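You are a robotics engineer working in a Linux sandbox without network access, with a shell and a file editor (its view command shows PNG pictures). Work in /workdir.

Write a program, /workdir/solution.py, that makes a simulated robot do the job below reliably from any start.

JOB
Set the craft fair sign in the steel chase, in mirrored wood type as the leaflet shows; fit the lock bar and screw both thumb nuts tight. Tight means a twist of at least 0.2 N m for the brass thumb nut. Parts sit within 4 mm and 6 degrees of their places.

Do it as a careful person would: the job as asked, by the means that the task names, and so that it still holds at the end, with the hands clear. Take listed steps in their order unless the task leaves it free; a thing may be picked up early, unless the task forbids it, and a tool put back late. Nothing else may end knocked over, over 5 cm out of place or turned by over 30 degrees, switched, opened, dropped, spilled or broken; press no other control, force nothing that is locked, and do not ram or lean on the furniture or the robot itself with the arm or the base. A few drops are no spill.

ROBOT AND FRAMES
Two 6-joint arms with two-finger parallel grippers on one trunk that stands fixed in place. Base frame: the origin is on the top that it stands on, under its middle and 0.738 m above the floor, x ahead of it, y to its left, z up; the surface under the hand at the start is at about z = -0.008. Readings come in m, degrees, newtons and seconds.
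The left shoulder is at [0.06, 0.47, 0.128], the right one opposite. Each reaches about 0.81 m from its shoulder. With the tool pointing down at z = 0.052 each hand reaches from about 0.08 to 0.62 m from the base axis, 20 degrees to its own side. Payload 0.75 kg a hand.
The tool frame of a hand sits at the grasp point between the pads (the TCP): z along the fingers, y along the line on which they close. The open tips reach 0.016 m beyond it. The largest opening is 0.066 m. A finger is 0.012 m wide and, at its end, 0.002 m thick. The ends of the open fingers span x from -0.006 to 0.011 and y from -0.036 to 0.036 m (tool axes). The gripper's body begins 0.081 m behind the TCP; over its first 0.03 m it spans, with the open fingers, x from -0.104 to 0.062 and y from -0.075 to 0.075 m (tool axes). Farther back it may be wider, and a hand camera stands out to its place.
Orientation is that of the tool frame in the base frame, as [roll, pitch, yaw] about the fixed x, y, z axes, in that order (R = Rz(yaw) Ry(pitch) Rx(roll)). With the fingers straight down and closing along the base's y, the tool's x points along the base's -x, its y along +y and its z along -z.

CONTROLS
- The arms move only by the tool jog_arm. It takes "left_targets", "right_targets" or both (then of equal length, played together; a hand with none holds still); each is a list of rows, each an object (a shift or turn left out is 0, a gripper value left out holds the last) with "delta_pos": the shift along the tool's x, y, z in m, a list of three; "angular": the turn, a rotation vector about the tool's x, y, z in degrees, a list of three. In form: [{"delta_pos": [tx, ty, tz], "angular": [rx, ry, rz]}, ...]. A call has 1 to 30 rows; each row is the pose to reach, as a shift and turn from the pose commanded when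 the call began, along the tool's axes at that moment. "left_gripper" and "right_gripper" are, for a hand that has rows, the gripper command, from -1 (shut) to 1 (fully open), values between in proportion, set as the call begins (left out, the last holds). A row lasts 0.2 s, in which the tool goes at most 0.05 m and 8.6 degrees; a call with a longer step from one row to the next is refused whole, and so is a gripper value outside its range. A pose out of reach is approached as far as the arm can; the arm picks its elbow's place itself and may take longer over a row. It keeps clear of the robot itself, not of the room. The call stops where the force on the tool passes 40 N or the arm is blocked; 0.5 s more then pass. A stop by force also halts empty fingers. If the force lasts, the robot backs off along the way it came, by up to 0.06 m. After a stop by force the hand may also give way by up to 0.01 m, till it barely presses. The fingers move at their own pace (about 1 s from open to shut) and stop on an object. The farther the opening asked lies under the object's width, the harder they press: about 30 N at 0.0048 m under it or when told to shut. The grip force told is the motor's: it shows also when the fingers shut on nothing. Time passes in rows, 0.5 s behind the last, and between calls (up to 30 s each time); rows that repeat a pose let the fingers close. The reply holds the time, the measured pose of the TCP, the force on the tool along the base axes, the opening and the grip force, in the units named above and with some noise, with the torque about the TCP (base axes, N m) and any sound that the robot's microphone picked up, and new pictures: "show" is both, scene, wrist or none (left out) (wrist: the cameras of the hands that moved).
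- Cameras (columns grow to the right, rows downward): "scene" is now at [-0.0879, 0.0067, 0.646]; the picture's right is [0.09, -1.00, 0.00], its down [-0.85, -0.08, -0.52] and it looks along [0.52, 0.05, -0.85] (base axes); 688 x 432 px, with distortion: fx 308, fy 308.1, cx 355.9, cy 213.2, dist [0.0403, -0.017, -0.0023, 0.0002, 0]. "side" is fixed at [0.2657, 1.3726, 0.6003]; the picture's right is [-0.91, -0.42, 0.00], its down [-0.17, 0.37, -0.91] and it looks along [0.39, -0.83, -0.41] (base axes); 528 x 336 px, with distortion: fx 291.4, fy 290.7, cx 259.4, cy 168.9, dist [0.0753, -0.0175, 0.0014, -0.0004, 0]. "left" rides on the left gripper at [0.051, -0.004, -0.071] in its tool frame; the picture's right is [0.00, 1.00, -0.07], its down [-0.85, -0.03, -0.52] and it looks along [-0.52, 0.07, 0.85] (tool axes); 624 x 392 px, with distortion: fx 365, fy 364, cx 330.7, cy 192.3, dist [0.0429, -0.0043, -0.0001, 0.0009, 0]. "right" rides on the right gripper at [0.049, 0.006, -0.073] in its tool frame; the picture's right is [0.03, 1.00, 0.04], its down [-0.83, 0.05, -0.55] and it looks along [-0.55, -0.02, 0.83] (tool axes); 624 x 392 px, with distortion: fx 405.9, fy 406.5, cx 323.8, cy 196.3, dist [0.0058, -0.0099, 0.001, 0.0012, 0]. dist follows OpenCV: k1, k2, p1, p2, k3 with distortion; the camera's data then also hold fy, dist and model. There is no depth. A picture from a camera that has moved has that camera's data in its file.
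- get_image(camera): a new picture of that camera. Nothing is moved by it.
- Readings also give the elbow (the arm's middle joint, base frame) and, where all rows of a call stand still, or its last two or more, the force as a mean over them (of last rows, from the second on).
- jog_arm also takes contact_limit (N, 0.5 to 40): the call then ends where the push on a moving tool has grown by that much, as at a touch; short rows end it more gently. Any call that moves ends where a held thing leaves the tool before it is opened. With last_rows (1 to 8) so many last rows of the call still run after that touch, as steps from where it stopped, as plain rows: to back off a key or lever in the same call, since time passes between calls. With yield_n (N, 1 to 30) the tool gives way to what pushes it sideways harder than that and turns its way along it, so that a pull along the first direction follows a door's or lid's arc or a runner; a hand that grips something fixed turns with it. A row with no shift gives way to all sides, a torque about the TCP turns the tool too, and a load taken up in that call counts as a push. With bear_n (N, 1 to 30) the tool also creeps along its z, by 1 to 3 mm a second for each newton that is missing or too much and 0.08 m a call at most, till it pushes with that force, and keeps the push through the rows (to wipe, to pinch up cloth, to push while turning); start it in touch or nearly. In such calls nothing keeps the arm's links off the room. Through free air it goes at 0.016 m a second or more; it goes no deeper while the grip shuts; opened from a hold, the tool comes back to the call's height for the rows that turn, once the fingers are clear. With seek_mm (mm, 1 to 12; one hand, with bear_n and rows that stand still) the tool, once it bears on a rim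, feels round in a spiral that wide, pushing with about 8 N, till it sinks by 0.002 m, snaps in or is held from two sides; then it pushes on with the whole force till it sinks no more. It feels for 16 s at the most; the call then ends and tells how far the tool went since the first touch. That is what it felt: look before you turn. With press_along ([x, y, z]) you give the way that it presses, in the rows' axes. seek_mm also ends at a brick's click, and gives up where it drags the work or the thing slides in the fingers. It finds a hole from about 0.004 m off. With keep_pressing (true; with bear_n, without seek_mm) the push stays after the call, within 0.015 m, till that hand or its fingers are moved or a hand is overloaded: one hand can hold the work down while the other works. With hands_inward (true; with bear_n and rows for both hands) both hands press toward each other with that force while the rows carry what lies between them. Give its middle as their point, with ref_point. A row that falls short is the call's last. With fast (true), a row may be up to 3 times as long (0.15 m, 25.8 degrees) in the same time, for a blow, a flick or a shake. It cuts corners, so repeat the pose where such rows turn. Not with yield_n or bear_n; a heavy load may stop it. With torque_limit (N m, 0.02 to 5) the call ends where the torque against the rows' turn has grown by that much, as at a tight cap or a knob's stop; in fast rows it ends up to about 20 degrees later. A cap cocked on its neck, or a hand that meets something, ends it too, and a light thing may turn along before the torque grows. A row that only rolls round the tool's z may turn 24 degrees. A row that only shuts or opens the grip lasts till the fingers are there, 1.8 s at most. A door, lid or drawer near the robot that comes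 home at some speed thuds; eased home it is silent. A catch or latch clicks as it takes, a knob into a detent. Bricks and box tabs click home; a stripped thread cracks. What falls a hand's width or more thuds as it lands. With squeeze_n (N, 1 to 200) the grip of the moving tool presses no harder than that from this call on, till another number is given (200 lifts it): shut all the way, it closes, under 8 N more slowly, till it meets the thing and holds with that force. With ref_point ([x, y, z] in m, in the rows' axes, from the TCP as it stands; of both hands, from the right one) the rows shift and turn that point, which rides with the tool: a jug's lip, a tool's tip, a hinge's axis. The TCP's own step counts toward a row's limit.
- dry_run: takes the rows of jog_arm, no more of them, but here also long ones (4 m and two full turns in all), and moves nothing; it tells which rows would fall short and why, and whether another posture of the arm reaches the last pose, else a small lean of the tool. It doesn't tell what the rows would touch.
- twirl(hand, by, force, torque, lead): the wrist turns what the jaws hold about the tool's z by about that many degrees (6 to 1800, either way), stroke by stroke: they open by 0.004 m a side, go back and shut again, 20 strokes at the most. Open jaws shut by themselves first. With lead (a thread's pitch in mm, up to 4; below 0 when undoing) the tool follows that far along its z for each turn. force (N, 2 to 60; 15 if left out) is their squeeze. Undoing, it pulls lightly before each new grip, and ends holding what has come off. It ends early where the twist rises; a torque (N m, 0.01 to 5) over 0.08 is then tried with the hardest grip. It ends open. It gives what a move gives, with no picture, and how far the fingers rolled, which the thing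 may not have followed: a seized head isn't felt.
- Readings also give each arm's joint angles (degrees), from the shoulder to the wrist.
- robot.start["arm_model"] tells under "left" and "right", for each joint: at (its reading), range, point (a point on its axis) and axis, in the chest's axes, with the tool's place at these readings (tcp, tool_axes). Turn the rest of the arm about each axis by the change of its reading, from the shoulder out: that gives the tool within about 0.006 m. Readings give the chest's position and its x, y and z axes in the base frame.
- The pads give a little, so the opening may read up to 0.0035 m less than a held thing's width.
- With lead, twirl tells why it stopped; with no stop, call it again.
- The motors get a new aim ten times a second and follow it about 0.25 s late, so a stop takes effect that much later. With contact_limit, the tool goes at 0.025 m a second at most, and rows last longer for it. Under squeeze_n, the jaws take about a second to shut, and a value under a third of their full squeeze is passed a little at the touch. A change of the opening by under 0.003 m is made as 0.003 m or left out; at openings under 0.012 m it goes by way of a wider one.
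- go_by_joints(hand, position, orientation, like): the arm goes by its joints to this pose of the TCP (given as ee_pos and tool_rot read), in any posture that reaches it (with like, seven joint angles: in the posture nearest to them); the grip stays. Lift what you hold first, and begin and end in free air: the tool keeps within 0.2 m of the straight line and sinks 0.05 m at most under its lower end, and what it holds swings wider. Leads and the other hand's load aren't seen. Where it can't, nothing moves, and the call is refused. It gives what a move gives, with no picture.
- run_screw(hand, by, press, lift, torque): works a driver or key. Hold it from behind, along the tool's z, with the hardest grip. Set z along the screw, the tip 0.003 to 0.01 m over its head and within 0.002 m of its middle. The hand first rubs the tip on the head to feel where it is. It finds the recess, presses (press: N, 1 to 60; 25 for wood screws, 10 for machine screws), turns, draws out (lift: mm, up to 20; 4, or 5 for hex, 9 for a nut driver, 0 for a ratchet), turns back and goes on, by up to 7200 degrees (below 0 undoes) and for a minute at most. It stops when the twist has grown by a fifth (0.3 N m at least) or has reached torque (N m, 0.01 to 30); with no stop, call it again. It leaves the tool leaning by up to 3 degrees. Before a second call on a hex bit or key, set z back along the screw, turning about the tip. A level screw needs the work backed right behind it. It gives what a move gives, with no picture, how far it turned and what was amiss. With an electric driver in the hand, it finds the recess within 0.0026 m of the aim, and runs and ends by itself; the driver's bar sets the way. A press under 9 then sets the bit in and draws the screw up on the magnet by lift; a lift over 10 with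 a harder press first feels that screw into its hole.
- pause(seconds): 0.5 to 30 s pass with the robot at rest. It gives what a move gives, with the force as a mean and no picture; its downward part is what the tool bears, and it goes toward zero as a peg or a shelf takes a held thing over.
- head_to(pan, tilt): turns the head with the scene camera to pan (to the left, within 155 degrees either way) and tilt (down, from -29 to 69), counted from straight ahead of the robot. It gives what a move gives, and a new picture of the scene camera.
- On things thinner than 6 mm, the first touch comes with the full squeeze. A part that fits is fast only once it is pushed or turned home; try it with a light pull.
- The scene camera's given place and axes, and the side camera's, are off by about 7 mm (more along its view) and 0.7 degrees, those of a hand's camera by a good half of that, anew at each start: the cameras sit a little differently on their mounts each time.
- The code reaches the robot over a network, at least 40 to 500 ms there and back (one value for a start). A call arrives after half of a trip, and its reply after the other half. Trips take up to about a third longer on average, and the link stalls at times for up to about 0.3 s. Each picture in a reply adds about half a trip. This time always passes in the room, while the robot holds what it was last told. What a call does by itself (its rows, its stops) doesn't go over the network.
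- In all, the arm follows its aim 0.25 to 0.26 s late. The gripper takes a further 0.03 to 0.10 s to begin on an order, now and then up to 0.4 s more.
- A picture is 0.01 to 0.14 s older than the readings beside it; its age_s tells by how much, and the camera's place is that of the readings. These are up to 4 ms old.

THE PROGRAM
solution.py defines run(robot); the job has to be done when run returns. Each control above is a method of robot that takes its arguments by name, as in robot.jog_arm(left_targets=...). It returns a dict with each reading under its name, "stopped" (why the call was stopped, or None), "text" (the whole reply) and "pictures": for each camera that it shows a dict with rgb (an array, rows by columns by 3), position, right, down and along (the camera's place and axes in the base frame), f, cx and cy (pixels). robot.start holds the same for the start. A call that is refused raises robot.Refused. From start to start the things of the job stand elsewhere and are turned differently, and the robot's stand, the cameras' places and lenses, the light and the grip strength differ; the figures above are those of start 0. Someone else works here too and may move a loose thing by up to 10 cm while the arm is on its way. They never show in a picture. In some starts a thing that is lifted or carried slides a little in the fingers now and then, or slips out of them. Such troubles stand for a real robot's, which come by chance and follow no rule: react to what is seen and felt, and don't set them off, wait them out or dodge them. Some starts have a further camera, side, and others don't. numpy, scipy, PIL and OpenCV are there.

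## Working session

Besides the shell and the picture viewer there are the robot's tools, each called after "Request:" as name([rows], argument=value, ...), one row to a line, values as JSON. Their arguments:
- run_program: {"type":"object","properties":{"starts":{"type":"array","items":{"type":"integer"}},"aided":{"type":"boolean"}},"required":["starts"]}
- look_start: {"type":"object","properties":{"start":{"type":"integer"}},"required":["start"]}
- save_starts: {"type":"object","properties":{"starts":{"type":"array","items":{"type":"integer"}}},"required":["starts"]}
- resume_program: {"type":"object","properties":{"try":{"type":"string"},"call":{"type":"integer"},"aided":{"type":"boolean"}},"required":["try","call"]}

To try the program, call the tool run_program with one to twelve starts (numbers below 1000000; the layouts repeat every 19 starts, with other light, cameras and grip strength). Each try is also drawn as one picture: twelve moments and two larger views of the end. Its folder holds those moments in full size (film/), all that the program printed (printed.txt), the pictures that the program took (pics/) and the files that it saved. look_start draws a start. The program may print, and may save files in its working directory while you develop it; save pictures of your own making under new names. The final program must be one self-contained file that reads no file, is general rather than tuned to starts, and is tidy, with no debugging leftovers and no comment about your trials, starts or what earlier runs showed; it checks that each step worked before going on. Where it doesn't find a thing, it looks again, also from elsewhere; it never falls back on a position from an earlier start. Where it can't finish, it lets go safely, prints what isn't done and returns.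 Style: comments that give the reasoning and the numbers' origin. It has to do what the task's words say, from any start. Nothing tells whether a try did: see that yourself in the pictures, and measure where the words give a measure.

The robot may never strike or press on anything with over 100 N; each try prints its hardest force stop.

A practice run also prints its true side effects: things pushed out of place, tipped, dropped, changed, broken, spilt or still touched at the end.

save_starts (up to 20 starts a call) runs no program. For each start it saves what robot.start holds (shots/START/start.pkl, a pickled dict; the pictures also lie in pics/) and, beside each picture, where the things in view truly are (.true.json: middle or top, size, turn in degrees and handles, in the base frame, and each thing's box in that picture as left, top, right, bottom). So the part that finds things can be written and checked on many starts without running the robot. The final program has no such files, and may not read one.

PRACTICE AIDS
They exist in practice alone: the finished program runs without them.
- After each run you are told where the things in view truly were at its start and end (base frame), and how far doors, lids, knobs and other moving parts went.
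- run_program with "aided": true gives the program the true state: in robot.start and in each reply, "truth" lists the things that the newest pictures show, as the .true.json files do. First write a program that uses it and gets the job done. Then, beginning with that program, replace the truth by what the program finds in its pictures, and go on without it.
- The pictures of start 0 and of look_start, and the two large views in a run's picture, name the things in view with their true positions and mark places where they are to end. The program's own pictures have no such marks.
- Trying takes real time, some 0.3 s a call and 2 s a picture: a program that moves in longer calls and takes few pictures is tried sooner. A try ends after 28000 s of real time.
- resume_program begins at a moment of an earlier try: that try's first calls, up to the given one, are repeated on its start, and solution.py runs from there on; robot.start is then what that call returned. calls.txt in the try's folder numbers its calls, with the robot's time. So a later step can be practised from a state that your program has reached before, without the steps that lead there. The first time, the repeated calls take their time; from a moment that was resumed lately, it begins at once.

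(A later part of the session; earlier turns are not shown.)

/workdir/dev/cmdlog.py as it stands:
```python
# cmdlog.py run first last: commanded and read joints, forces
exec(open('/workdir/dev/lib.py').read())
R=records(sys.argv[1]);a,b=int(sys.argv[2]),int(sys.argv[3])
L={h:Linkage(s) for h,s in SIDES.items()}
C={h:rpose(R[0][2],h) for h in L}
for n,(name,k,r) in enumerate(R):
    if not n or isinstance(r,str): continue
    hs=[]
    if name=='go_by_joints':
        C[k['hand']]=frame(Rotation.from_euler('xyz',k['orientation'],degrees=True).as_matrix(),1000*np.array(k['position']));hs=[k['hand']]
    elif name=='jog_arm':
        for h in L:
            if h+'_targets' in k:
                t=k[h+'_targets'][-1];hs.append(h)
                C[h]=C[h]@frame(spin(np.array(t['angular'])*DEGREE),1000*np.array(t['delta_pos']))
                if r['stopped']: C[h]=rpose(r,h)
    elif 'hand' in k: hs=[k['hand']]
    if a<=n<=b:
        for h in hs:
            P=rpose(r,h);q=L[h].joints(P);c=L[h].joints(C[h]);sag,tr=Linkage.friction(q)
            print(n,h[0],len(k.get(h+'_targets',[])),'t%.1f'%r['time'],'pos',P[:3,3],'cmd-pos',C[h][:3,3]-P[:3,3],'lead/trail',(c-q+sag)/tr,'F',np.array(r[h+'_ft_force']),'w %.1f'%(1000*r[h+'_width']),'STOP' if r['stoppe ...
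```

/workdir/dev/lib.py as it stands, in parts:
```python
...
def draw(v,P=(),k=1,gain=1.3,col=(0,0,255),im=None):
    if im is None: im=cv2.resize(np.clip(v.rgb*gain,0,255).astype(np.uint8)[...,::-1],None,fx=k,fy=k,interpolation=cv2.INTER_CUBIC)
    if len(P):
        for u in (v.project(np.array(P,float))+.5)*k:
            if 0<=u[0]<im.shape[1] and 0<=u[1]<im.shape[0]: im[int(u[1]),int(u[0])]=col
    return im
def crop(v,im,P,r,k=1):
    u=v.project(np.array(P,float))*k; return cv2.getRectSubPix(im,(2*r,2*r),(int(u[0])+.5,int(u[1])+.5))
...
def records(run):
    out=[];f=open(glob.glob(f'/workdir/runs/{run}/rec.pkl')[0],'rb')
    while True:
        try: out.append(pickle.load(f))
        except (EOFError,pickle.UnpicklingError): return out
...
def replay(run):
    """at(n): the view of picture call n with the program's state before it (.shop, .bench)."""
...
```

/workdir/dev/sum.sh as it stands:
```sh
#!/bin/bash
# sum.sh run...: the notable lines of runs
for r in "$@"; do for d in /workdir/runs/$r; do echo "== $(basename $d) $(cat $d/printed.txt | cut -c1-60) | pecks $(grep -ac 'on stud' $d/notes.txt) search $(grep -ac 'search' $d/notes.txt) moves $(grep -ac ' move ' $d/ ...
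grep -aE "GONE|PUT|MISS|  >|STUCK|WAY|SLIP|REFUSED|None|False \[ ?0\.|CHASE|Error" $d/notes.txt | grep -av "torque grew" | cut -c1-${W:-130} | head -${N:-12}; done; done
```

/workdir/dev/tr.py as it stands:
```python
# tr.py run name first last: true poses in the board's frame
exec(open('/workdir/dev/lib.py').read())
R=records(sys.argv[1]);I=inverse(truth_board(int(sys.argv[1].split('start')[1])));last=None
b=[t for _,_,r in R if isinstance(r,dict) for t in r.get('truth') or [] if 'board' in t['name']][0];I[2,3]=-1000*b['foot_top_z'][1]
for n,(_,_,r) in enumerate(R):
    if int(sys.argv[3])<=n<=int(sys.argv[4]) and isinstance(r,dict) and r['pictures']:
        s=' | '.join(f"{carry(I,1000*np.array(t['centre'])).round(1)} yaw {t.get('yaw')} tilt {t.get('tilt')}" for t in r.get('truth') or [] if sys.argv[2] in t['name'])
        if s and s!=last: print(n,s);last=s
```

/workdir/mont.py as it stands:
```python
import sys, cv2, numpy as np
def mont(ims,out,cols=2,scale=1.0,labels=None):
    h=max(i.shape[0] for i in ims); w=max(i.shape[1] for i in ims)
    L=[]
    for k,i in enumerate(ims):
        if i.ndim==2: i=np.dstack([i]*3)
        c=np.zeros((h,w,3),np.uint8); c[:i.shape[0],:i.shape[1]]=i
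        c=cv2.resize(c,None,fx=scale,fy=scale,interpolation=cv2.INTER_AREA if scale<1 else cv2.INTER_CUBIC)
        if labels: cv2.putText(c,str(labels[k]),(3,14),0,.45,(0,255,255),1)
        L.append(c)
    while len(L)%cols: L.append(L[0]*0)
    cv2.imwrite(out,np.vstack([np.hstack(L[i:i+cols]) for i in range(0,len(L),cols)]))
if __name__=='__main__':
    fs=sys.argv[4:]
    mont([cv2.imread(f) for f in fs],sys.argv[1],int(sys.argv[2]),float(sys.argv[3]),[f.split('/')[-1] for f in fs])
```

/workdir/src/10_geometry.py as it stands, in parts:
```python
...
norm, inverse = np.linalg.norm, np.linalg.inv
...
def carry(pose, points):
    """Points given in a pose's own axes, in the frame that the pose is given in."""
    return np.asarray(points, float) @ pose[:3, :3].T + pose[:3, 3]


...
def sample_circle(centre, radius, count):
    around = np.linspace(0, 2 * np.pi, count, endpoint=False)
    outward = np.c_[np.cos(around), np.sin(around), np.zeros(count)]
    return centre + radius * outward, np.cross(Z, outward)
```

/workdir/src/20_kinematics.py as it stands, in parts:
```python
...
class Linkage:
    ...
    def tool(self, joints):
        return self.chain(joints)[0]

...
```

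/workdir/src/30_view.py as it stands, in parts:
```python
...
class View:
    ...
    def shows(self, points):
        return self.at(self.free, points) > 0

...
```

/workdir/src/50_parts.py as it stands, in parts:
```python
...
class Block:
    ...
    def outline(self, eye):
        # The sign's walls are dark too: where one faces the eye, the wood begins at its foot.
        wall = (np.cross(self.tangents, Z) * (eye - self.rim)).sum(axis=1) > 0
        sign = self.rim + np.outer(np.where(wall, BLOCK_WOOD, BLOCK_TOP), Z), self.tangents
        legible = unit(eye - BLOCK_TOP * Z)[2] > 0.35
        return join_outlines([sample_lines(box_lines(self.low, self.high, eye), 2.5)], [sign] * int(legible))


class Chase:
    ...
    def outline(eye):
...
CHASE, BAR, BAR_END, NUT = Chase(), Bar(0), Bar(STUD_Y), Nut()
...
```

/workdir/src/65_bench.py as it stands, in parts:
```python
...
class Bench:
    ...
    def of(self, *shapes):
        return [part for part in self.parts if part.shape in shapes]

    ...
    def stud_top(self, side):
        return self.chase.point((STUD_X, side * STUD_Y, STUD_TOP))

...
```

Request:
run_program(starts=[1,3,13,17,18,0,4], aided=true)

```text
start 1: the program ran to its end; ended at 1046 s after 475 calls; force stops 0; side effects: none; picture: runs/026_start1/film.png
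truly, at the start (base frame, m): steel type chase middle [0.307, 0.083, 0.018], turned -91.0 degrees; letter r block middle [0.375, -0.123, 0.014], turned -23.0 degrees; letter i block middle [0.199, 0.376, 0.014], turned 68.0 degrees; letter a block middle [0.196, -0.189, 0.014], turned 30.0 degrees; letter f block middle [0.353, 0.392, 0.014], turned 100.0 degrees; flower block middle [0.422, -0.247, 0.014], turned -135.0 degrees; letter t block middle [0.318, 0.327, 0.014], turned 100.0 degrees; letter f block middle [0.366, -0.201, 0.014], turned 6.0 degrees; letter a block middle [0.127, 0.273, 0.002], turned -29.0 degrees; letter r block middle [0.299, 0.371, 0.014], turned 75.0 degrees; letter c block middle [0.297, -0.323, 0.014], turned -74.0 degrees; lock bar middle [0.21, 0.091, 0.008], turned 92.0 degrees; brass thumb nut middle [0.46, 0.127, 0.01], turned 13.0 degrees; brass thumb nut middle [0.387, 0.131, 0.01], turned 48.0 degrees; purple t-shirt middle [0.318, -0.481, 0.023], its own corners (two of the hem, then the upper outer ends) [[0.23, -0.489, -0.008], [0.305, -0.476, -0.008], [0.363, -0.581, -0.008], [0.26, -0.406, -0.008]], the middle of its top edge [0.405, -0.508, -0.007], 21% lying open
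truly, at the end (base frame, m): steel type chase middle [0.307, 0.083, 0.018], turned -91.0 degrees; letter r block middle [0.31, 0.002, 0.023], turned -90.0 degrees; letter i block middle [0.312, 0.171, 0.023], turned -91.0 degrees; letter a block middle [0.31, 0.029, 0.023], turned -90.0 degrees; letter f block middle [0.312, 0.126, 0.023], turned -91.0 degrees; flower block middle [0.311, 0.101, 0.023], turned -91.0 degrees; letter t block middle [0.311, 0.074, 0.023], turned -91.0 degrees; letter f block middle [0.311, 0.053, 0.023], turned -90.0 degrees; letter a block middle [0.312, 0.15, 0.023], turned -91.0 degrees; letter r block middle [0.313, 0.19, 0.023], turned -91.0 degrees; letter c block middle [0.31, -0.023, 0.023], turned -90.0 degrees; lock bar middle [0.283, 0.083, 0.018], turned 90.0 degrees; brass thumb nut middle [0.282, -0.076, 0.031], turned -47.0 degrees; brass thumb nut middle [0.285, 0.242, 0.031], turned 111.0 degrees; purple t-shirt middle [0.318, -0.481, 0.023], its own corners (two of the hem, then the upper outer ends) [[0.23, -0.489, -0.008], [0.305, -0.476, -0.008], [0.363, -0.581, -0.008], [0.26, -0.406, -0.008]], the middle of its top edge [0.405, -0.508, -0.007], 21% lying open; blue work board middle [0.351, 0.082, -0.003], turned -91.0 degrees
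The sign is set, the lock bar is on and both thumb nuts are tight.

start 3: the program ran to its end; ended at 1118 s after 514 calls; force stops 0; side effects: none; picture: runs/026_start3/film.png
truly, at the start (base frame, m): steel type chase middle [0.295, 0.097, 0.026], turned -90.0 degrees; letter r block middle [0.205, 0.397, 0.021], turned 74.0 degrees; letter i block middle [0.223, 0.443, 0.021], turned -157.0 degrees; letter a block middle [0.331, -0.151, 0.021], turned -171.0 degrees; letter f block middle [0.455, 0.318, 0.021], turned -165.0 degrees; flower block middle [0.332, -0.33, 0.021], turned -66.0 degrees; letter t block middle [0.271, -0.299, 0.021], turned 109.0 degrees; letter f block middle [0.193, 0.299, 0.021], turned -128.0 degrees; letter a block middle [0.318, 0.496, 0.021], turned -80.0 degrees; letter r block middle [0.268, -0.176, 0.021], turned -91.0 degrees; letter c block middle [0.318, -0.254, 0.021], turned 1.0 degrees; lock bar middle [0.2, 0.038, 0.016], turned 90.0 degrees; brass thumb nut middle [0.456, 0.171, 0.018], turned -130.0 degrees; brass thumb nut middle [0.476, 0.007, 0.018], turned 148.0 degrees; blue work board middle [0.339, 0.096, 0.004], turned -90.0 degrees; purple t-shirt middle [0.308, -0.468, 0.031], its own corners (two of the hem, then the upper outer ends) [[0.221, -0.476, 0.0], [0.295, -0.462, 0.0], [0.354, -0.567, -0.001], [0.25, -0.392, -0.001]], the middle of its top edge [0.396, -0.494, 0.0], 21% lying open
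truly, at the end (base frame, m): steel type chase middle [0.296, 0.097, 0.026], turned -90.0 degrees; letter r block middle [0.301, 0.206, 0.031], turned -90.0 degrees; letter i block middle [0.3, 0.186, 0.031], turned -90.0 degrees; letter a block middle [0.3, 0.166, 0.031], turned -90.0 degrees; letter f block middle [0.299, 0.066, 0.031], turned -90.0 degrees; flower block middle [0.3, 0.115, 0.031], turned 90.0 degrees; letter t block middle [0.3, 0.088, 0.031], turned -90.0 degrees; letter f block middle [0.3, 0.141, 0.031], turned -90.0 degrees; letter a block middle [0.299, 0.041, 0.031], turned -90.0 degrees; letter r block middle [0.299, 0.014, 0.031], turned -90.0 degrees; letter c block middle [0.299, -0.012, 0.031], turned -90.0 degrees; lock bar middle [0.271, 0.097, 0.025], turned 90.0 degrees; brass thumb nut middle [0.272, 0.26, 0.039], turned -133.0 degrees; brass thumb nut middle [0.27, -0.066, 0.039], turned -70.0 degrees; purple t-shirt middle [0.308, -0.468, 0.031], its own corners (two of the hem, then the upper outer ends) [[0.221, -0.476, 0.0], [0.295, -0.462, 0.0], [0.354, -0.567, -0.001], [0.25, -0.392, -0.001]], the middle of its top edge [0.396, -0.494, 0.0], 21% lying open; blue work board middle [0.34, 0.096, 0.004], turned -90.0 degrees
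The sign is set, the lock bar is on and both thumb nuts are tight.

start 13: the program ran to its end; ended at 1046 s after 459 calls; force stops 0; side effects: none; picture: runs/026_start13/film.png
truly, at the start (base frame, m): steel type chase middle [0.286, 0.115, 0.025], turned -91.0 degrees; letter r block middle [0.383, -0.156, 0.02], turned -123.0 degrees; letter i block middle [0.267, 0.494, 0.02], turned 153.0 degrees; letter a block middle [0.181, -0.254, 0.02], turned -141.0 degrees; letter f block middle [0.423, 0.313, 0.02], turned -94.0 degrees; flower block middle [0.253, 0.341, 0.02], turned -70.0 degrees; letter t block middle [0.147, 0.293, 0.008], turned 146.0 degrees; letter f block middle [0.376, -0.21, 0.02], turned -107.0 degrees; letter a block middle [0.286, 0.433, 0.02], turned -139.0 degrees; letter r block middle [0.184, -0.154, 0.02], turned 130.0 degrees; letter c block middle [0.267, -0.108, 0.02], turned 123.0 degrees; lock bar middle [0.211, 0.094, 0.015], turned 91.0 degrees; brass thumb nut middle [0.378, 0.06, 0.017], turned 95.0 degrees; brass thumb nut middle [0.398, 0.145, 0.017], turned 84.0 degrees; blue work board middle [0.346, 0.095, 0.003], turned -90.0 degrees; typesetting leaflet middle [0.632, 0.098, 0.129], turned -90.0 degrees
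truly, at the end (base frame, m): steel type chase middle [0.286, 0.115, 0.025], turned -91.0 degrees; letter r block middle [0.292, 0.228, 0.03], turned -91.0 degrees; letter i block middle [0.292, 0.207, 0.03], turned 89.0 degrees; letter a block middle [0.29, 0.057, 0.03], turned -91.0 degrees; letter f block middle [0.291, 0.16, 0.03], turned -91.0 degrees; flower block middle [0.291, 0.133, 0.03], turned -91.0 degrees; letter t block middle [0.291, 0.105, 0.03], turned -91.0 degrees; letter f block middle [0.29, 0.083, 0.03], turned -91.0 degrees; letter a block middle [0.291, 0.186, 0.03], turned -91.0 degrees; letter r block middle [0.29, 0.029, 0.03], turned -91.0 degrees; letter c block middle [0.289, 0.002, 0.03], turned -91.0 degrees; lock bar middle [0.261, 0.115, 0.024], turned 89.0 degrees; brass thumb nut middle [0.259, -0.054, 0.038], turned 105.0 degrees; brass thumb nut middle [0.263, 0.284, 0.038], turned -147.0 degrees; purple t-shirt middle [0.322, -0.469, 0.029], its own corners (two of the hem, then the upper outer ends) [[0.235, -0.478, -0.002], [0.309, -0.464, -0.002], [0.369, -0.568, -0.002], [0.263, -0.395, -0.002]], the middle of its top edge [0.41, -0.495, -0.002], 21% lying open; blue work board middle [0.346, 0.095, 0.003], turned -90.0 degrees
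The sign is set, the lock bar is on and both thumb nuts are tight.

start 17: the program ran to its end; ended at 1060 s after 518 calls; force stops 0; side effects: none; picture: runs/026_start17/film.png
truly, at the start (base frame, m): steel type chase middle [0.354, 0.076, 0.019], turned -92.0 degrees; letter r block middle [0.233, 0.44, 0.014], turned 107.0 degrees; letter i block middle [0.355, 0.424, 0.014], turned 83.0 degrees; letter a block middle [0.265, -0.209, 0.014], turned 64.0 degrees; letter f block middle [0.321, 0.304, 0.014], turned -129.0 degrees; flower block middle [0.23, -0.279, 0.014], turned -22.0 degrees; letter t block middle [0.465, 0.304, 0.014], turned 58.0 degrees; letter f block middle [0.368, -0.336, 0.014], turned -108.0 degrees; letter a block middle [0.243, 0.37, 0.014], turned 105.0 degrees; letter r block middle [0.195, -0.139, 0.014], turned -40.0 degrees; letter c block middle [0.279, -0.306, 0.014], turned -80.0 degrees; lock bar middle [0.233, 0.077, 0.009], turned 90.0 degrees; brass thumb nut middle [0.483, -0.028, 0.011], turned -57.0 degrees; brass thumb nut middle [0.472, 0.257, 0.011], turned -162.0 degrees; blue work board middle [0.368, 0.074, -0.003], turned -91.0 degrees; typesetting leaflet middle [0.658, 0.138, 0.123], turned -91.0 degrees
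truly, at the end (base frame, m): steel type chase middle [0.354, 0.076, 0.019], turned -92.0 degrees; letter r block middle [0.364, 0.191, 0.024], turned -92.0 degrees; letter i block middle [0.363, 0.17, 0.024], turned 88.0 degrees; letter a block middle [0.356, 0.018, 0.024], turned -92.0 degrees; letter f block middle [0.361, 0.122, 0.024], turned -92.0 degrees; flower block middle [0.359, 0.095, 0.024], turned -92.0 degrees; letter t block middle [0.358, 0.066, 0.024], turned -92.0 degrees; letter f block middle [0.357, 0.044, 0.024], turned -92.0 degrees; letter a block middle [0.362, 0.148, 0.024], turned -92.0 degrees; letter r block middle [0.355, -0.011, 0.024], turned -92.0 degrees; letter c block middle [0.354, -0.038, 0.024], turned -92.0 degrees; lock bar middle [0.329, 0.076, 0.019], turned 88.0 degrees; brass thumb nut middle [0.322, -0.094, 0.032], turned 32.0 degrees; brass thumb nut middle [0.336, 0.248, 0.032], turned 63.0 degrees; purple t-shirt middle [0.329, -0.489, 0.023], its own corners (two of the hem, then the upper outer ends) [[0.242, -0.496, -0.008], [0.316, -0.484, -0.008], [0.374, -0.589, -0.008], [0.272, -0.413, -0.008]], the middle of its top edge [0.417, -0.517, -0.008], 21% lying open; blue work board middle [0.368, 0.074, -0.003], turned -91.0 degrees
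The sign is set, the lock bar is on and both thumb nuts are tight.

start 18: the program ran to its end; ended at 1117 s after 501 calls; force stops 0; side effects: none; picture: runs/026_start18/film.png
truly, at the start (base frame, m): steel type chase middle [0.32, 0.082, 0.024], turned -87.0 degrees; letter r block middle [0.369, -0.314, 0.019], turned -24.0 degrees; letter i block middle [0.214, 0.395, 0.019], turned 88.0 degrees; letter a block middle [0.28, -0.23, 0.019], turned 118.0 degrees; letter f block middle [0.404, 0.4, 0.019], turned 51.0 degrees; flower block middle [0.452, -0.254, 0.019], turned 79.0 degrees; letter t block middle [0.313, -0.153, 0.019], turned -154.0 degrees; letter f block middle [0.291, 0.3, 0.019], turned 75.0 degrees; letter a block middle [0.381, -0.153, 0.019], turned -101.0 degrees; letter r block middle [0.228, 0.3, 0.019], turned -66.0 degrees; letter c block middle [0.287, 0.353, 0.019], turned 108.0 degrees; lock bar middle [0.234, 0.067, 0.013], turned 96.0 degrees; brass thumb nut middle [0.386, 0.312, 0.015], turned -55.0 degrees; brass thumb nut middle [0.405, 0.163, 0.015], turned 107.0 degrees; blue work board middle [0.364, 0.084, 0.001], turned -87.0 degrees; typesetting leaflet middle [0.678, 0.103, 0.128], turned -88.0 degrees
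truly, at the end (base frame, m): steel type chase middle [0.32, 0.082, 0.024], turned -87.0 degrees; letter r block middle [0.328, -0.004, 0.029], turned -88.0 degrees; letter i block middle [0.32, 0.177, 0.029], turned -87.0 degrees; letter a block middle [0.327, 0.025, 0.029], turned -87.0 degrees; letter f block middle [0.326, 0.05, 0.029], turned -87.0 degrees; flower block middle [0.323, 0.102, 0.029], turned 93.0 degrees; letter t block middle [0.324, 0.073, 0.029], turned -87.0 degrees; letter f block middle [0.322, 0.129, 0.029], turned -87.0 degrees; letter a block middle [0.321, 0.155, 0.029], turned -87.0 degrees; letter r block middle [0.319, 0.198, 0.029], turned -87.0 degrees; letter c block middle [0.33, -0.034, 0.029], turned -87.0 degrees; lock bar middle [0.294, 0.082, 0.023], turned 93.0 degrees; brass thumb nut middle [0.302, -0.09, 0.037], turned 95.0 degrees; brass thumb nut middle [0.287, 0.253, 0.037], turned 1.0 degrees; purple t-shirt middle [0.372, -0.485, 0.028], its own corners (two of the hem, then the upper outer ends) [[0.285, -0.499, -0.003], [0.359, -0.481, -0.003], [0.424, -0.582, -0.004], [0.309, -0.414, -0.004]], the middle of its top edge [0.461, -0.506, -0.003], 21% lying open; blue work board middle [0.364, 0.084, 0.001], turned -87.0 degrees
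The sign is set, the lock bar is on and both thumb nuts are tight.

start 0: the program ran to its end; ended at 1194 s after 529 calls; force stops 0; side effects: none; picture: runs/026_start0/film.png
truly, at the start (base frame, m): steel type chase middle [0.293, 0.107, 0.019], turned -95.0 degrees; letter r block middle [0.242, -0.282, 0.014], turned -111.0 degrees; letter i block middle [0.227, 0.447, 0.014], turned 150.0 degrees; letter a block middle [0.252, 0.325, 0.014], turned 113.0 degrees; letter f block middle [0.289, 0.483, 0.014], turned -124.0 degrees; flower block middle [0.127, -0.255, 0.002], turned -179.0 degrees; letter t block middle [0.463, 0.319, 0.014], turned -149.0 degrees; letter f block middle [0.302, -0.243, 0.014], turned 4.0 degrees; letter a block middle [0.29, -0.303, 0.014], turned 163.0 degrees; letter r block middle [0.157, -0.16, 0.014], turned 175.0 degrees; letter c block middle [0.285, 0.404, 0.014], turned 121.0 degrees; lock bar middle [0.205, 0.084, 0.009], turned 88.0 degrees; brass thumb nut middle [0.452, 0.265, 0.011], turned -48.0 degrees; brass thumb nut middle [0.44, -0.063, 0.011], turned 66.0 degrees; blue work board middle [0.339, 0.077, -0.002], turned -93.0 degrees; typesetting leaflet middle [0.652, 0.093, 0.124], turned -93.0 degrees
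truly, at the end (base frame, m): steel type chase middle [0.293, 0.107, 0.019], turned -95.0 degrees; letter r block middle [0.289, 0.024, 0.024], turned -96.0 degrees; letter i block middle [0.305, 0.195, 0.024], turned -95.0 degrees; letter a block middle [0.303, 0.174, 0.024], turned -95.0 degrees; letter f block middle [0.301, 0.15, 0.024], turned -95.0 degrees; flower block middle [0.299, 0.124, 0.024], turned -95.0 degrees; letter t block middle [0.296, 0.098, 0.024], turned -95.0 degrees; letter f block middle [0.294, 0.076, 0.024], turned -95.0 degrees; letter a block middle [0.292, 0.052, 0.024], turned -95.0 degrees; letter r block middle [0.307, 0.214, 0.024], turned -95.0 degrees; letter c block middle [0.287, -0.002, 0.024], turned -95.0 degrees; lock bar middle [0.269, 0.11, 0.018], turned 85.0 degrees; brass thumb nut middle [0.284, 0.269, 0.032], turned -80.0 degrees; brass thumb nut middle [0.254, -0.051, 0.032], turned -51.0 degrees; purple t-shirt middle [0.282, -0.485, 0.024], its own corners (two of the hem, then the upper outer ends) [[0.194, -0.489, -0.007], [0.269, -0.479, -0.007], [0.323, -0.587, -0.007], [0.227, -0.407, -0.007]], the middle of its top edge [0.368, -0.516, -0.007], 21% lying open; blue work board middle [0.34, 0.077, -0.002], turned -93.0 degrees
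The sign is set, the lock bar is on and both thumb nuts are tight.

start 4: the program ran to its end; ended at 1558 s after 776 calls; force stops 0; side effects: none; picture: runs/026_start4/film.png
truly, at the start (base frame, m): steel type chase middle [0.317, 0.069, 0.018], turned -91.0 degrees; letter r block middle [0.304, 0.354, 0.014], turned -48.0 degrees; letter i block middle [0.23, 0.475, 0.014], turned -144.0 degrees; letter a block middle [0.302, -0.167, 0.014], turned -71.0 degrees; letter f block middle [0.397, 0.376, 0.014], turned -174.0 degrees; flower block middle [0.399, -0.156, 0.014], turned -19.0 degrees; letter t block middle [0.236, 0.283, 0.014], turned -80.0 degrees; letter f block middle [0.28, -0.258, 0.014], turned 0.0 degrees; letter a block middle [0.297, 0.47, 0.014], turned -75.0 degrees; letter r block middle [0.377, -0.255, 0.014], turned 78.0 degrees; letter c block middle [0.325, -0.322, 0.014], turned 92.0 degrees; lock bar middle [0.218, -0.019, 0.008], turned -91.0 degrees; brass thumb nut middle [0.501, 0.189, 0.01], turned 70.0 degrees; brass thumb nut middle [0.46, 0.021, 0.01], turned 100.0 degrees; blue work board middle [0.361, 0.068, -0.003], turned -91.0 degrees; typesetting leaflet middle [0.66, 0.023, 0.123], turned -92.0 degrees
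truly, at the end (base frame, m): steel type chase middle [0.313, 0.069, 0.018], turned -91.0 degrees; letter r block middle [0.318, 0.178, 0.023], turned -91.0 degrees; letter i block middle [0.318, 0.159, 0.023], turned -91.0 degrees; letter a block middle [0.318, 0.138, 0.023], turned -91.0 degrees; letter f block middle [0.317, 0.113, 0.023], turned -91.0 degrees; flower block middle [0.317, 0.087, 0.023], turned -91.0 degrees; letter t block middle [0.317, 0.06, 0.023], turned -91.0 degrees; letter f block middle [0.317, 0.038, 0.023], turned -91.0 degrees; letter a block middle [0.316, 0.013, 0.023], turned -91.0 degrees; letter r block middle [0.316, -0.014, 0.023], turned -91.0 degrees; letter c block middle [0.316, -0.041, 0.023], turned -90.0 degrees; lock bar middle [0.288, 0.069, 0.018], turned -91.0 degrees; brass thumb nut middle [0.29, 0.232, 0.031], turned -135.0 degrees; brass thumb nut middle [0.287, -0.094, 0.031], turned -12.0 degrees; purple t-shirt middle [0.324, -0.495, 0.023], its own corners (two of the hem, then the upper outer ends) [[0.237, -0.502, -0.008], [0.311, -0.49, -0.008], [0.369, -0.595, -0.008], [0.266, -0.419, -0.008]], the middle of its top edge [0.411, -0.523, -0.008], 21% lying open; yellow round brick middle [0.274, 0.423, -0.186], turned 89.0 degrees
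The sign is set, the lock bar is on and both thumb nuts are tight.
```

```bash
cd /workdir && N=8 dev/sum.sh '026_*'
```

```text
== 026_start0 The sign is set, the lock bar is on and both thumb nuts are  | pecks 4 search 0 moves 15 strokes 14 | / 0.19 0.31 0.36 0.27 -0.06 0.23 0.36 0.37 0.34 0.28 0.07 0.15 0.43 / 0.20 0.36 0.40 0.41 0.37 0.31 0.13 0.00 0.18 0.39 0.37 0.31 0.09 -0.02 0.12 0.31 0.34 0.35 
== 026_start1 The sign is set, the lock bar is on and both thumb nuts are  | pecks 3 search 0 moves 15 strokes 16 | / 0.23 0.25 0.18 0.03 0.21 0.30 0.35 0.50 / / 0.30 0.35 0.41 0.35 0.33 0.03 0.25 0.44 
== 026_start13 The sign is set, the lock bar is on and both thumb nuts are  | pecks 3 search 0 moves 13 strokes 18 | / 0.26 0.34 0.26 0.32 0.43 / 0.26 0.51 
== 026_start17 The sign is set, the lock bar is on and both thumb nuts are  | pecks 3 search 0 moves 13 strokes 16 | / 0.13 0.26 0.31 0.35 0.34 0.08 0.09 0.32 0.41 0.37 0.28 0.02 0.13 0.33 0.35 0.32 / / 0.28 0.26 0.16 0.12 0.05 0.24 0.40 0.39 0.30 0.31 0.27 0.23 0.19 0.12 0.11 0.31 0.33 0.44 
== 026_start18 The sign is set, the lock bar is on and both thumb nuts are  | pecks 3 search 1 moves 17 strokes 18 | / / 0.21 0.18 0.12 0.02 0.05 0.23 0.30 0.42 / / 0.28 0.30 0.48 
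267   GONE
== 026_start3 The sign is set, the lock bar is on and both thumb nuts are  | pecks 3 search 1 moves 16 strokes 14 | / 0.14 0.11 0.08 0.19 0.31 0.34 0.31 0.38 0.19 0.28 0.20 0.10 -0.02 0.15 0.33 0.41 0.27 0.30 0.29 0.22 -0.01 0.08 0.24 0.46 / / 0.37 0.28 0.42 
154   PUT AWAY [33.099999999999994]
== 026_start4 The sign is set, the lock bar is on and both thumb nuts are  | pecks 25 search 0 moves 19 strokes 18 | / / / / / / 0.23 0.15 0.04 0.23 0.38 0.37 0.36 0.33 0.22 0.38 0.26 0.39 0.35 0.25 / / 0.29 0.35 0.45 
402 STUCK the chase is not where it was seen
402   PUT AWAY [23.2]
```

```bash
cd /workdir && awk '$1>=285 && $1<=600' runs/026_start4/notes.txt | grep -av "  chase\|held" | cut -c1-110 | head -110; cat > /tmp/a.py <<'EOF'
exec(open('/workdir/dev/lib.py').read())
R=records('026_start4')
print([t for _,_,r in R[-12:] if isinstance(r,dict) for t in r.get('truth') or [] if 'nut' in t['name'] or 'chase' in t['name']][-3:])
EOF
python3 /tmp/a.py
```

```text
287   placed True [-0.11 -1.8   4.02 -0.46  0.07  0.  ]
287 move thumb nut [-69. 161.  39.] 0 left True [-69. 163.  27.] tilt 0 0
291   down [-0.58 -0.04 -1.3 ]
292   shut -0.4 [-0.08 -0.13 -1.3 ] 33.1
302   over stud [ 1.33 -0.79  1.42]
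303   on stud [ 1.85 -2.51  0.53]
306   over stud [0.26 0.19 2.32]
307   on stud [ 1.27 -2.06  0.91]
314   over stud [0.77 0.64 2.64]
315   on stud [ 1.58 -1.89  1.44]
319   over stud [0.41 0.24 3.11]
320   on stud [ 1.18 -1.45  2.53]
327   over stud [-0.94  0.96  2.94]
328   on stud [-0.1  -1.03 -2.14]
332   over stud [ 0.38 -0.25  1.89]
333   on stud [ 0.07 -0.31 -3.43]
337   placed True [  0.16  -0.23   1.62   0.29   0.13 -30.67]
345   whole chase [-0.44  0.04 -0.15] 0.88
345 inspected [-0.18 -0.08 -0.    0.06] [-0.2  -0.21 -0.    0.06] [-0.23 -0.36 -0.    0.01] [-0.17 -0.54 -0.  
345 move thumb nut [-69. 161.  39.] 2 left True [-69. 163.  27.] tilt 0 2
349   down [-0.12  0.11 -1.15]
350   shut -0.4 [-0.02  0.01 -1.35] 33.1
359   over stud [-0.19 -0.37  1.69]
360   on stud [-0.25 -0.08  0.45]
364   over stud [-0.22 -0.    1.09]
365   on stud [ 0.44 -0.83  1.04]
368   over stud [-0.08  0.25  2.92]
369   on stud [ 0.05 -0.03  1.3 ]
374   over stud [0.26 0.77 2.31]
375   on stud [ 1.09 -0.8   1.25]
379   over stud [-0.6  -0.44  1.33]
380   on stud [ 0.01 -1.27  0.59]
387   over stud [ 0.89 -0.05  2.48]
388   on stud [ 1.74 -0.87  1.13]
391   over stud [0.24 0.94 2.68]
392   on stud [0.32 0.57 0.55]
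399   over stud [ 0.93 -1.57  2.54]
400   on stud [ 0.44 -1.48  0.8 ]
402 STUCK the chase is not where it was seen
402   PUT AWAY [23.2]
448 survey 1.00 RIAF*TFARC 2 1
448 move thumb nut [-127.  165.    8.] 0 left True [-72. 162.  27.] tilt 0 0
453   down [-0.34 -0.24 -0.64]
454   shut -1.3 [-0.44 -0.14 -0.94] 32.8
464   over stud [ 1.42 -0.47  2.02]
465   on stud [-0.44 -0.28 -3.31]
469   placed True [-0.28 -2.09  4.18 -1.33  0.48 -0.  ]
469 move thumb nut [-73. 161.  39.] 1 left True [-73. 163.  27.] tilt 0 1
473   down [-0.09 -0.88  0.22]
474   shut -0.8 [ 0.21 -0.67  0.22] 33.2
484   over stud [-1.06  1.19  1.93]
485   on stud [ 0.29 -1.38  1.24]
489   over stud [ 0.46 -0.08  2.19]
490   on stud [ 1.81 -2.03  1.09]
497   over stud [-1.85  1.78  3.03]
498   on stud [ 0.41 -1.05  2.24]
505   over stud [-0.15  0.97  3.41]
506   on stud [ 0.96 -0.79  2.23]
513   over stud [-0.57  0.36  2.57]
514   on stud [ 0.08 -0.67  2.2 ]
517   over stud [ 0.74 -0.74  1.45]
518   on stud [ 0.37 -0.84 -2.38]
522   placed True [ -0.07  -0.23   1.03   0.07   0.08 -81.94]
526   nut [0.08 0.07] 7.34 0.20
529   stroke -149.81 0.05 [-1.7, 2.5, 7.3] [ 0.36 -0.38 -0.49]
532   nut [-0.09 -0.08] 6.73 0.19
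536   stroke -148.91 0.00 [-0.9, -0.4, 3.6] [ 0.95 -0.41 -2.54]
539   nut [-0.04 -0.06] 5.88 0.06
542   stroke -149.27 -0.05 [-0.3, 0.0, 5.3] [ 0.69 -0.59 -3.35]
545   nut [-0.06 -0.05] 5.06 0.16
549   stroke -148.69 -0.01 [-2.4, 2.6, 6.3] [ 0.02 -0.37 -3.89]
552   nut [-0.02 -0.01] 4.19 0.11
558   stroke -150.70 0.01 [-3.1, 3.6, 6.9] [ 0.18 -0.54 -1.24]
561   nut [-0.04  0.01] 3.41 0.13
569   stroke -149.79 0.07 [-0.7, -0.2, 6.2] [ 0.01 -0.21 -1.92]
572   nut [-0.05 -0.1 ] 2.75 0.16
576   stroke -149.03 0.12 [-1.8, 2.1, 6.5] [-0.02 -0.36 -3.65]
579   nut [-0.   -0.11] 2.01 0.15
584   stroke -149.29 0.08 [0.1, 0.8, 6.5] [-0.07  0.   -1.52]
587   nut [-0.02 -0.09] 1.15 0.12
590   > jog_arm stopped in row 14 (left hand): the torque grew by the amount asked; the commanded pose is now 
590   stroke 26.54 -0.28 [2.2, -1.2, 0.3] [ 0.22 -0.09 -2.24]
593   nut [0.06 0.02] 0.82 0.10
600   twist 0.23 lag 0.54 [-0.1   0.06] 23.00
[{'name': 'steel type chase', 'centre': [0.313, 0.069, 0.018], 'size': [0.365, 0.08, 0.031], 'yaw': -91.0, 'tilt': 0, 'foot_top_z': [0.003, 0.034]}, {'name': 'brass thumb nut', 'centre': [0.29, 0.232, 0.031], 'size': [0.024, 0.023, 0.015], 'yaw': -135.0, 'tilt': 0, 'foot_top_z': [0.023, 0.039]}, {'name': 'brass thumb nut', 'centre': [0.287, -0.094, 0.031], 'size': [0.024, 0.023, 0.015], 'yaw': -12.0, 'tilt': 0, 'foot_top_z': [0.023, 0.039]}]
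```

```bash
cd /workdir && awk '$1>=266 && $1<=308 || $1>=345 && $1<=372' runs/026_start4/notes.txt | cut -c1-90; python3 dev/tr.py 026_start4 nut 266 404 | cut -c1-60;  python3 dev/cmdlog.py 026_start4 278 286 | cut -c1-170
```

```text
268   chase [ 0.07 -0.    0.  ] 0.91 52
268   placed True [-0.3  -1.43  3.45 -0.43  1.2   0.01]
268 move thumb nut [-69. 162.  38.] 1 left True [-69. 163.  27.] tilt 0 1
270   chase [-0.17 -0.06 -0.01] 0.87 51
272   down [-0.15 -0.64 -0.77]
273   shut -1.0 [ 0.15 -0.63 -0.78] 32.6
276   held [-1.04  0.3   1.01 -0.1   1.07 -0.01] 0.92
276   chase [0.22 0.03 0.02] 0.93 62
278   held [-0.11 -0.01  0.17  0.07  0.08 -0.  ] 0.91
278   chase [0.03 0.1  0.03] 0.75 44
282   over stud [-0.1   0.03  2.41]
283   on stud [-0.24 -0.42 -3.13]
284   held [ 0.1   0.05  0.25 -0.41  0.63  0.01] 0.93
284   chase [-0.11 -0.    0.05] 0.89 38
287   chase [ 0.04 -0.07  0.01] 0.84 52
287   placed True [-0.11 -1.8   4.02 -0.46  0.07  0.  ]
287 move thumb nut [-69. 161.  39.] 0 left True [-69. 163.  27.] tilt 0 0
289   chase [-0.24 -0.04 -0.03] 0.89 53
291   down [-0.58 -0.04 -1.3 ]
292   shut -0.4 [-0.08 -0.13 -1.3 ] 33.1
295   held [-1.03  0.08  1.98 -0.28  1.11  0.02] 0.95
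295   chase [ 0.18  0.03 -0.01] 0.92 64
297   held [-0.51  0.09 -0.09 -0.13 -0.18  0.  ] 0.91
297   chase [-0.01  0.05  0.02] 0.83 46
302   over stud [ 1.33 -0.79  1.42]
303   on stud [ 1.85 -2.51  0.53]
305   held [-0.81  0.4  -1.18 -1.38 -1.11  0.05] 0.90
305   chase [-0.    0.03 -0.01] 0.87 48
306   over stud [0.26 0.19 2.32]
307   on stud [ 1.27 -2.06  0.91]
345   whole chase [-0.44  0.04 -0.15] 0.88
345 inspected [-0.18 -0.08 -0.    0.06] [-0.2  -0.21 -0.    0.06] [-0.23 -0.36 -0.    0.01
345 move thumb nut [-69. 161.  39.] 2 left True [-69. 163.  27.] tilt 0 2
347   chase [-0.06  0.11 -0.04] 0.89 54
349   down [-0.12  0.11 -1.15]
350   shut -0.4 [-0.02  0.01 -1.35] 33.1
353   held [-0.14  0.05  0.25 -0.26  0.27  0.01] 0.95
353   chase [ 0.69 -0.31  0.04] 0.40 62
355   held [ 0.01  0.03 -0.05 -0.14 -0.    0.  ] 0.95
355   chase [ 0.5  -0.12  0.03] 0.32 47
359   over stud [-0.19 -0.37  1.69]
360   on stud [-0.25 -0.08  0.45]
362   held [ 0.19  0.13 -0.39 -0.7   0.08  0.02] 0.93
362   chase [ 0.5  -0.16  0.02] 0.36 46
364   over stud [-0.22 -0.    1.09]
365   on stud [ 0.44 -0.83  1.04]
367   held [ 0.07  0.05 -0.1  -0.18  0.04  0.01] 0.92
367   chase [ 0.59 -0.11  0.02] 0.34 40
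368   over stud [-0.08  0.25  2.92]
369   on stud [ 0.05 -0.03  1.3 ]
371   held [-0.06  0.06 -0.   -0.39  0.09  0.01] 0.92
371   chase [ 0.57 -0.12  0.02] 0.31 42
268 [-68.9 163.8  35. ] yaw 85.0 tilt 0 | [ 99.8 -45.3   7. 
276 [-68.9 164.8  74. ] yaw 95.0 tilt 1 | [ 99.8 -45.3   7. 
278 [-68.9 164.8  40. ] yaw 95.0 tilt 2 | [ 99.8 -45.3   7. 
284 [-68.9 163.8  35. ] yaw 94.0 tilt 0 | [ 99.8 -45.3   7. 
295 [-67.9 166.8  72. ] yaw 104.0 tilt 2 | [ 99.8 -45.3   7.
297 [-68.9 165.8  39. ] yaw 102.0 tilt 2 | [ 99.8 -45.3   7.
305 [-68.9 166.8  41. ] yaw 98.0 tilt 5 | [ 99.8 -45.3   7. 
309 [-69.9 166.8  42. ] yaw 96.0 tilt 7 | [ 99.8 -45.3   7. 
317 [-68.9 165.8  40. ] yaw 95.0 tilt 8 | [ 99.8 -45.3   7. 
322 [-67.9 165.8  40. ] yaw 94.0 tilt 7 | [ 99.8 -45.3   7. 
330 [-68.9 164.8  38. ] yaw 94.0 tilt 1 | [ 99.8 -45.3   7. 
334 [-68.9 163.8  35. ] yaw 94.0 tilt 0 | [ 99.8 -45.3   7. 
353 [-68.9 164.8  75. ] yaw 144.0 tilt 2 | [ 99.8 -45.3   7.
355 [-69.9 164.8  41. ] yaw 144.0 tilt 2 | [ 99.8 -45.3   7.
367 [-69.9 165.8  40. ] yaw 144.0 tilt 2 | [ 99.8 -45.3   7.
371 [-68.9 162.8  41. ] yaw 144.0 tilt 2 | [ 99.8 -45.3   7.
377 [-68.9 164.8  41. ] yaw 144.0 tilt 2 | [ 99.8 -45.3   7.
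382 [-68.9 165.8  41. ] yaw 143.0 tilt 2 | [ 99.8 -45.3   7.
390 [-68.9 163.8  41. ] yaw 143.0 tilt 2 | [ 99.8 -45.3   7.
394 [-68.9 164.8  42. ] yaw 143.0 tilt 0 | [ 99.8 -45.3   7.
402 [-67.9 163.8  41. ] yaw 142.0 tilt 1 | [ 99.8 -45.3   7.
278 l 1 t662.2 pos [293.8 229.6  57.7] cmd-pos [ 2.03 -2.26  6.22] lead/trail [-0.17 -0.12  0.12  0.51 -0.2  -0.45] F [ 1.8 -0.6 -1.8] w 22.4 
279 l 1 t663.2 pos [294.6 228.6  58. ] cmd-pos [ 1.88 -3.03  5.76] lead/trail [ 0.16  0.17 -0.17  1.12 -0.06  0.39] F [ 0.9 -0.8 -0.8] w 22.4 
280 l 1 t664.0 pos [294.6 228.6  58. ] cmd-pos [ 0.64 -1.75  5.98] lead/trail [ 0.    0.   -0.    1.53  1.58  0.  ] F [ 3.6 -4.7 -0.8] w 22.4 
281 l 1 t664.9 pos [293.5 229.7  57.9] cmd-pos [ 1.25 -2.61  6.06] lead/trail [-0.06  0.01 -0.05  1.96  0.55 -0.02] F [ 1.2 -1.3 -0.6] w 22.4 
282 l 1 t665.7 pos [294.  228.9  57.7] cmd-pos [ 2.11 -3.61  6.26] lead/trail [ 0.07 -0.09  0.06  1.75 -1.22  0.32] F [ 1.8 -0.5 -0.6] w 22.4 
283 l 6 t667.6 pos [293.8 228.5  52.2] cmd-pos [ 0.74 -0.28 -0.32] lead/trail [-0.39  1.32  0.9   0.11 -1.17 -0.04] F [-1.   0.6  7.1] w 22.2 
284 l 1 t668.5 pos [293.8 228.6  52.3] cmd-pos [ 2.18 -2.41  5.91] lead/trail [ 0.06  0.04 -0.01  0.01 -0.07 -0.53] F [-0.9  0.4 -0.3] w 22.2 
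285 l 2 t669.6 pos [293.9 228.7  52.3] cmd-pos [ 2.08 -2.41  6.  ] lead/trail [ 0.14  0.   -0.01 -0.02  0.01  0.75] F [ 0.6 -1.  -1.1] w 35.4 
286 l 8 t671.9 pos [293.4 228.   95.1] cmd-pos [ 1.75 -4.43 10.77] lead/trail [ 1.4  -1.09 -0.39  0.49 -0.74  0.35] F [ 0.7 -0.5 -5.2] w 35.4 
```

```bash
cd /workdir && cat > dev/ov3.py <<'EOF'
# ov3.py run cols n...: crops round the fingertips with chase, bar and stud drawn
exec(open('/workdir/dev/lib.py').read())
NOTES=False
at=replay(sys.argv[1]);ims=[];lab=[]
for n in map(int,sys.argv[3:]):
    n=max(c for c in at.calls if c<=n);v=at(n);b=at.shop(n,n+1).bench;im=draw(v,k=2,gain=1.7)
    for p in b.of(CHASE,BAR,NUT): draw(v,p.outline(v)[0],2,im=im,col=(0,255,0))
    for s in (1,-1): draw(v,sample_circle(b.stud_top(s),3,30)[0],2,im=im,col=(0,0,255)) if v.shows(b.stud_top(s)[None]).any() or norm(b.stud_top(s)-v.tool[:3,3])<80 else 0
    ims.append(crop(v,im,carry(v.tool,20*Z),220,2));lab.append(str(n))
mont(ims,'v/a.png',int(sys.argv[2]),.8,lab)
EOF
python3 dev/ov3.py 026_start4 4 275 278 284 287 289 296 304 361
```

```text
(no output)
```

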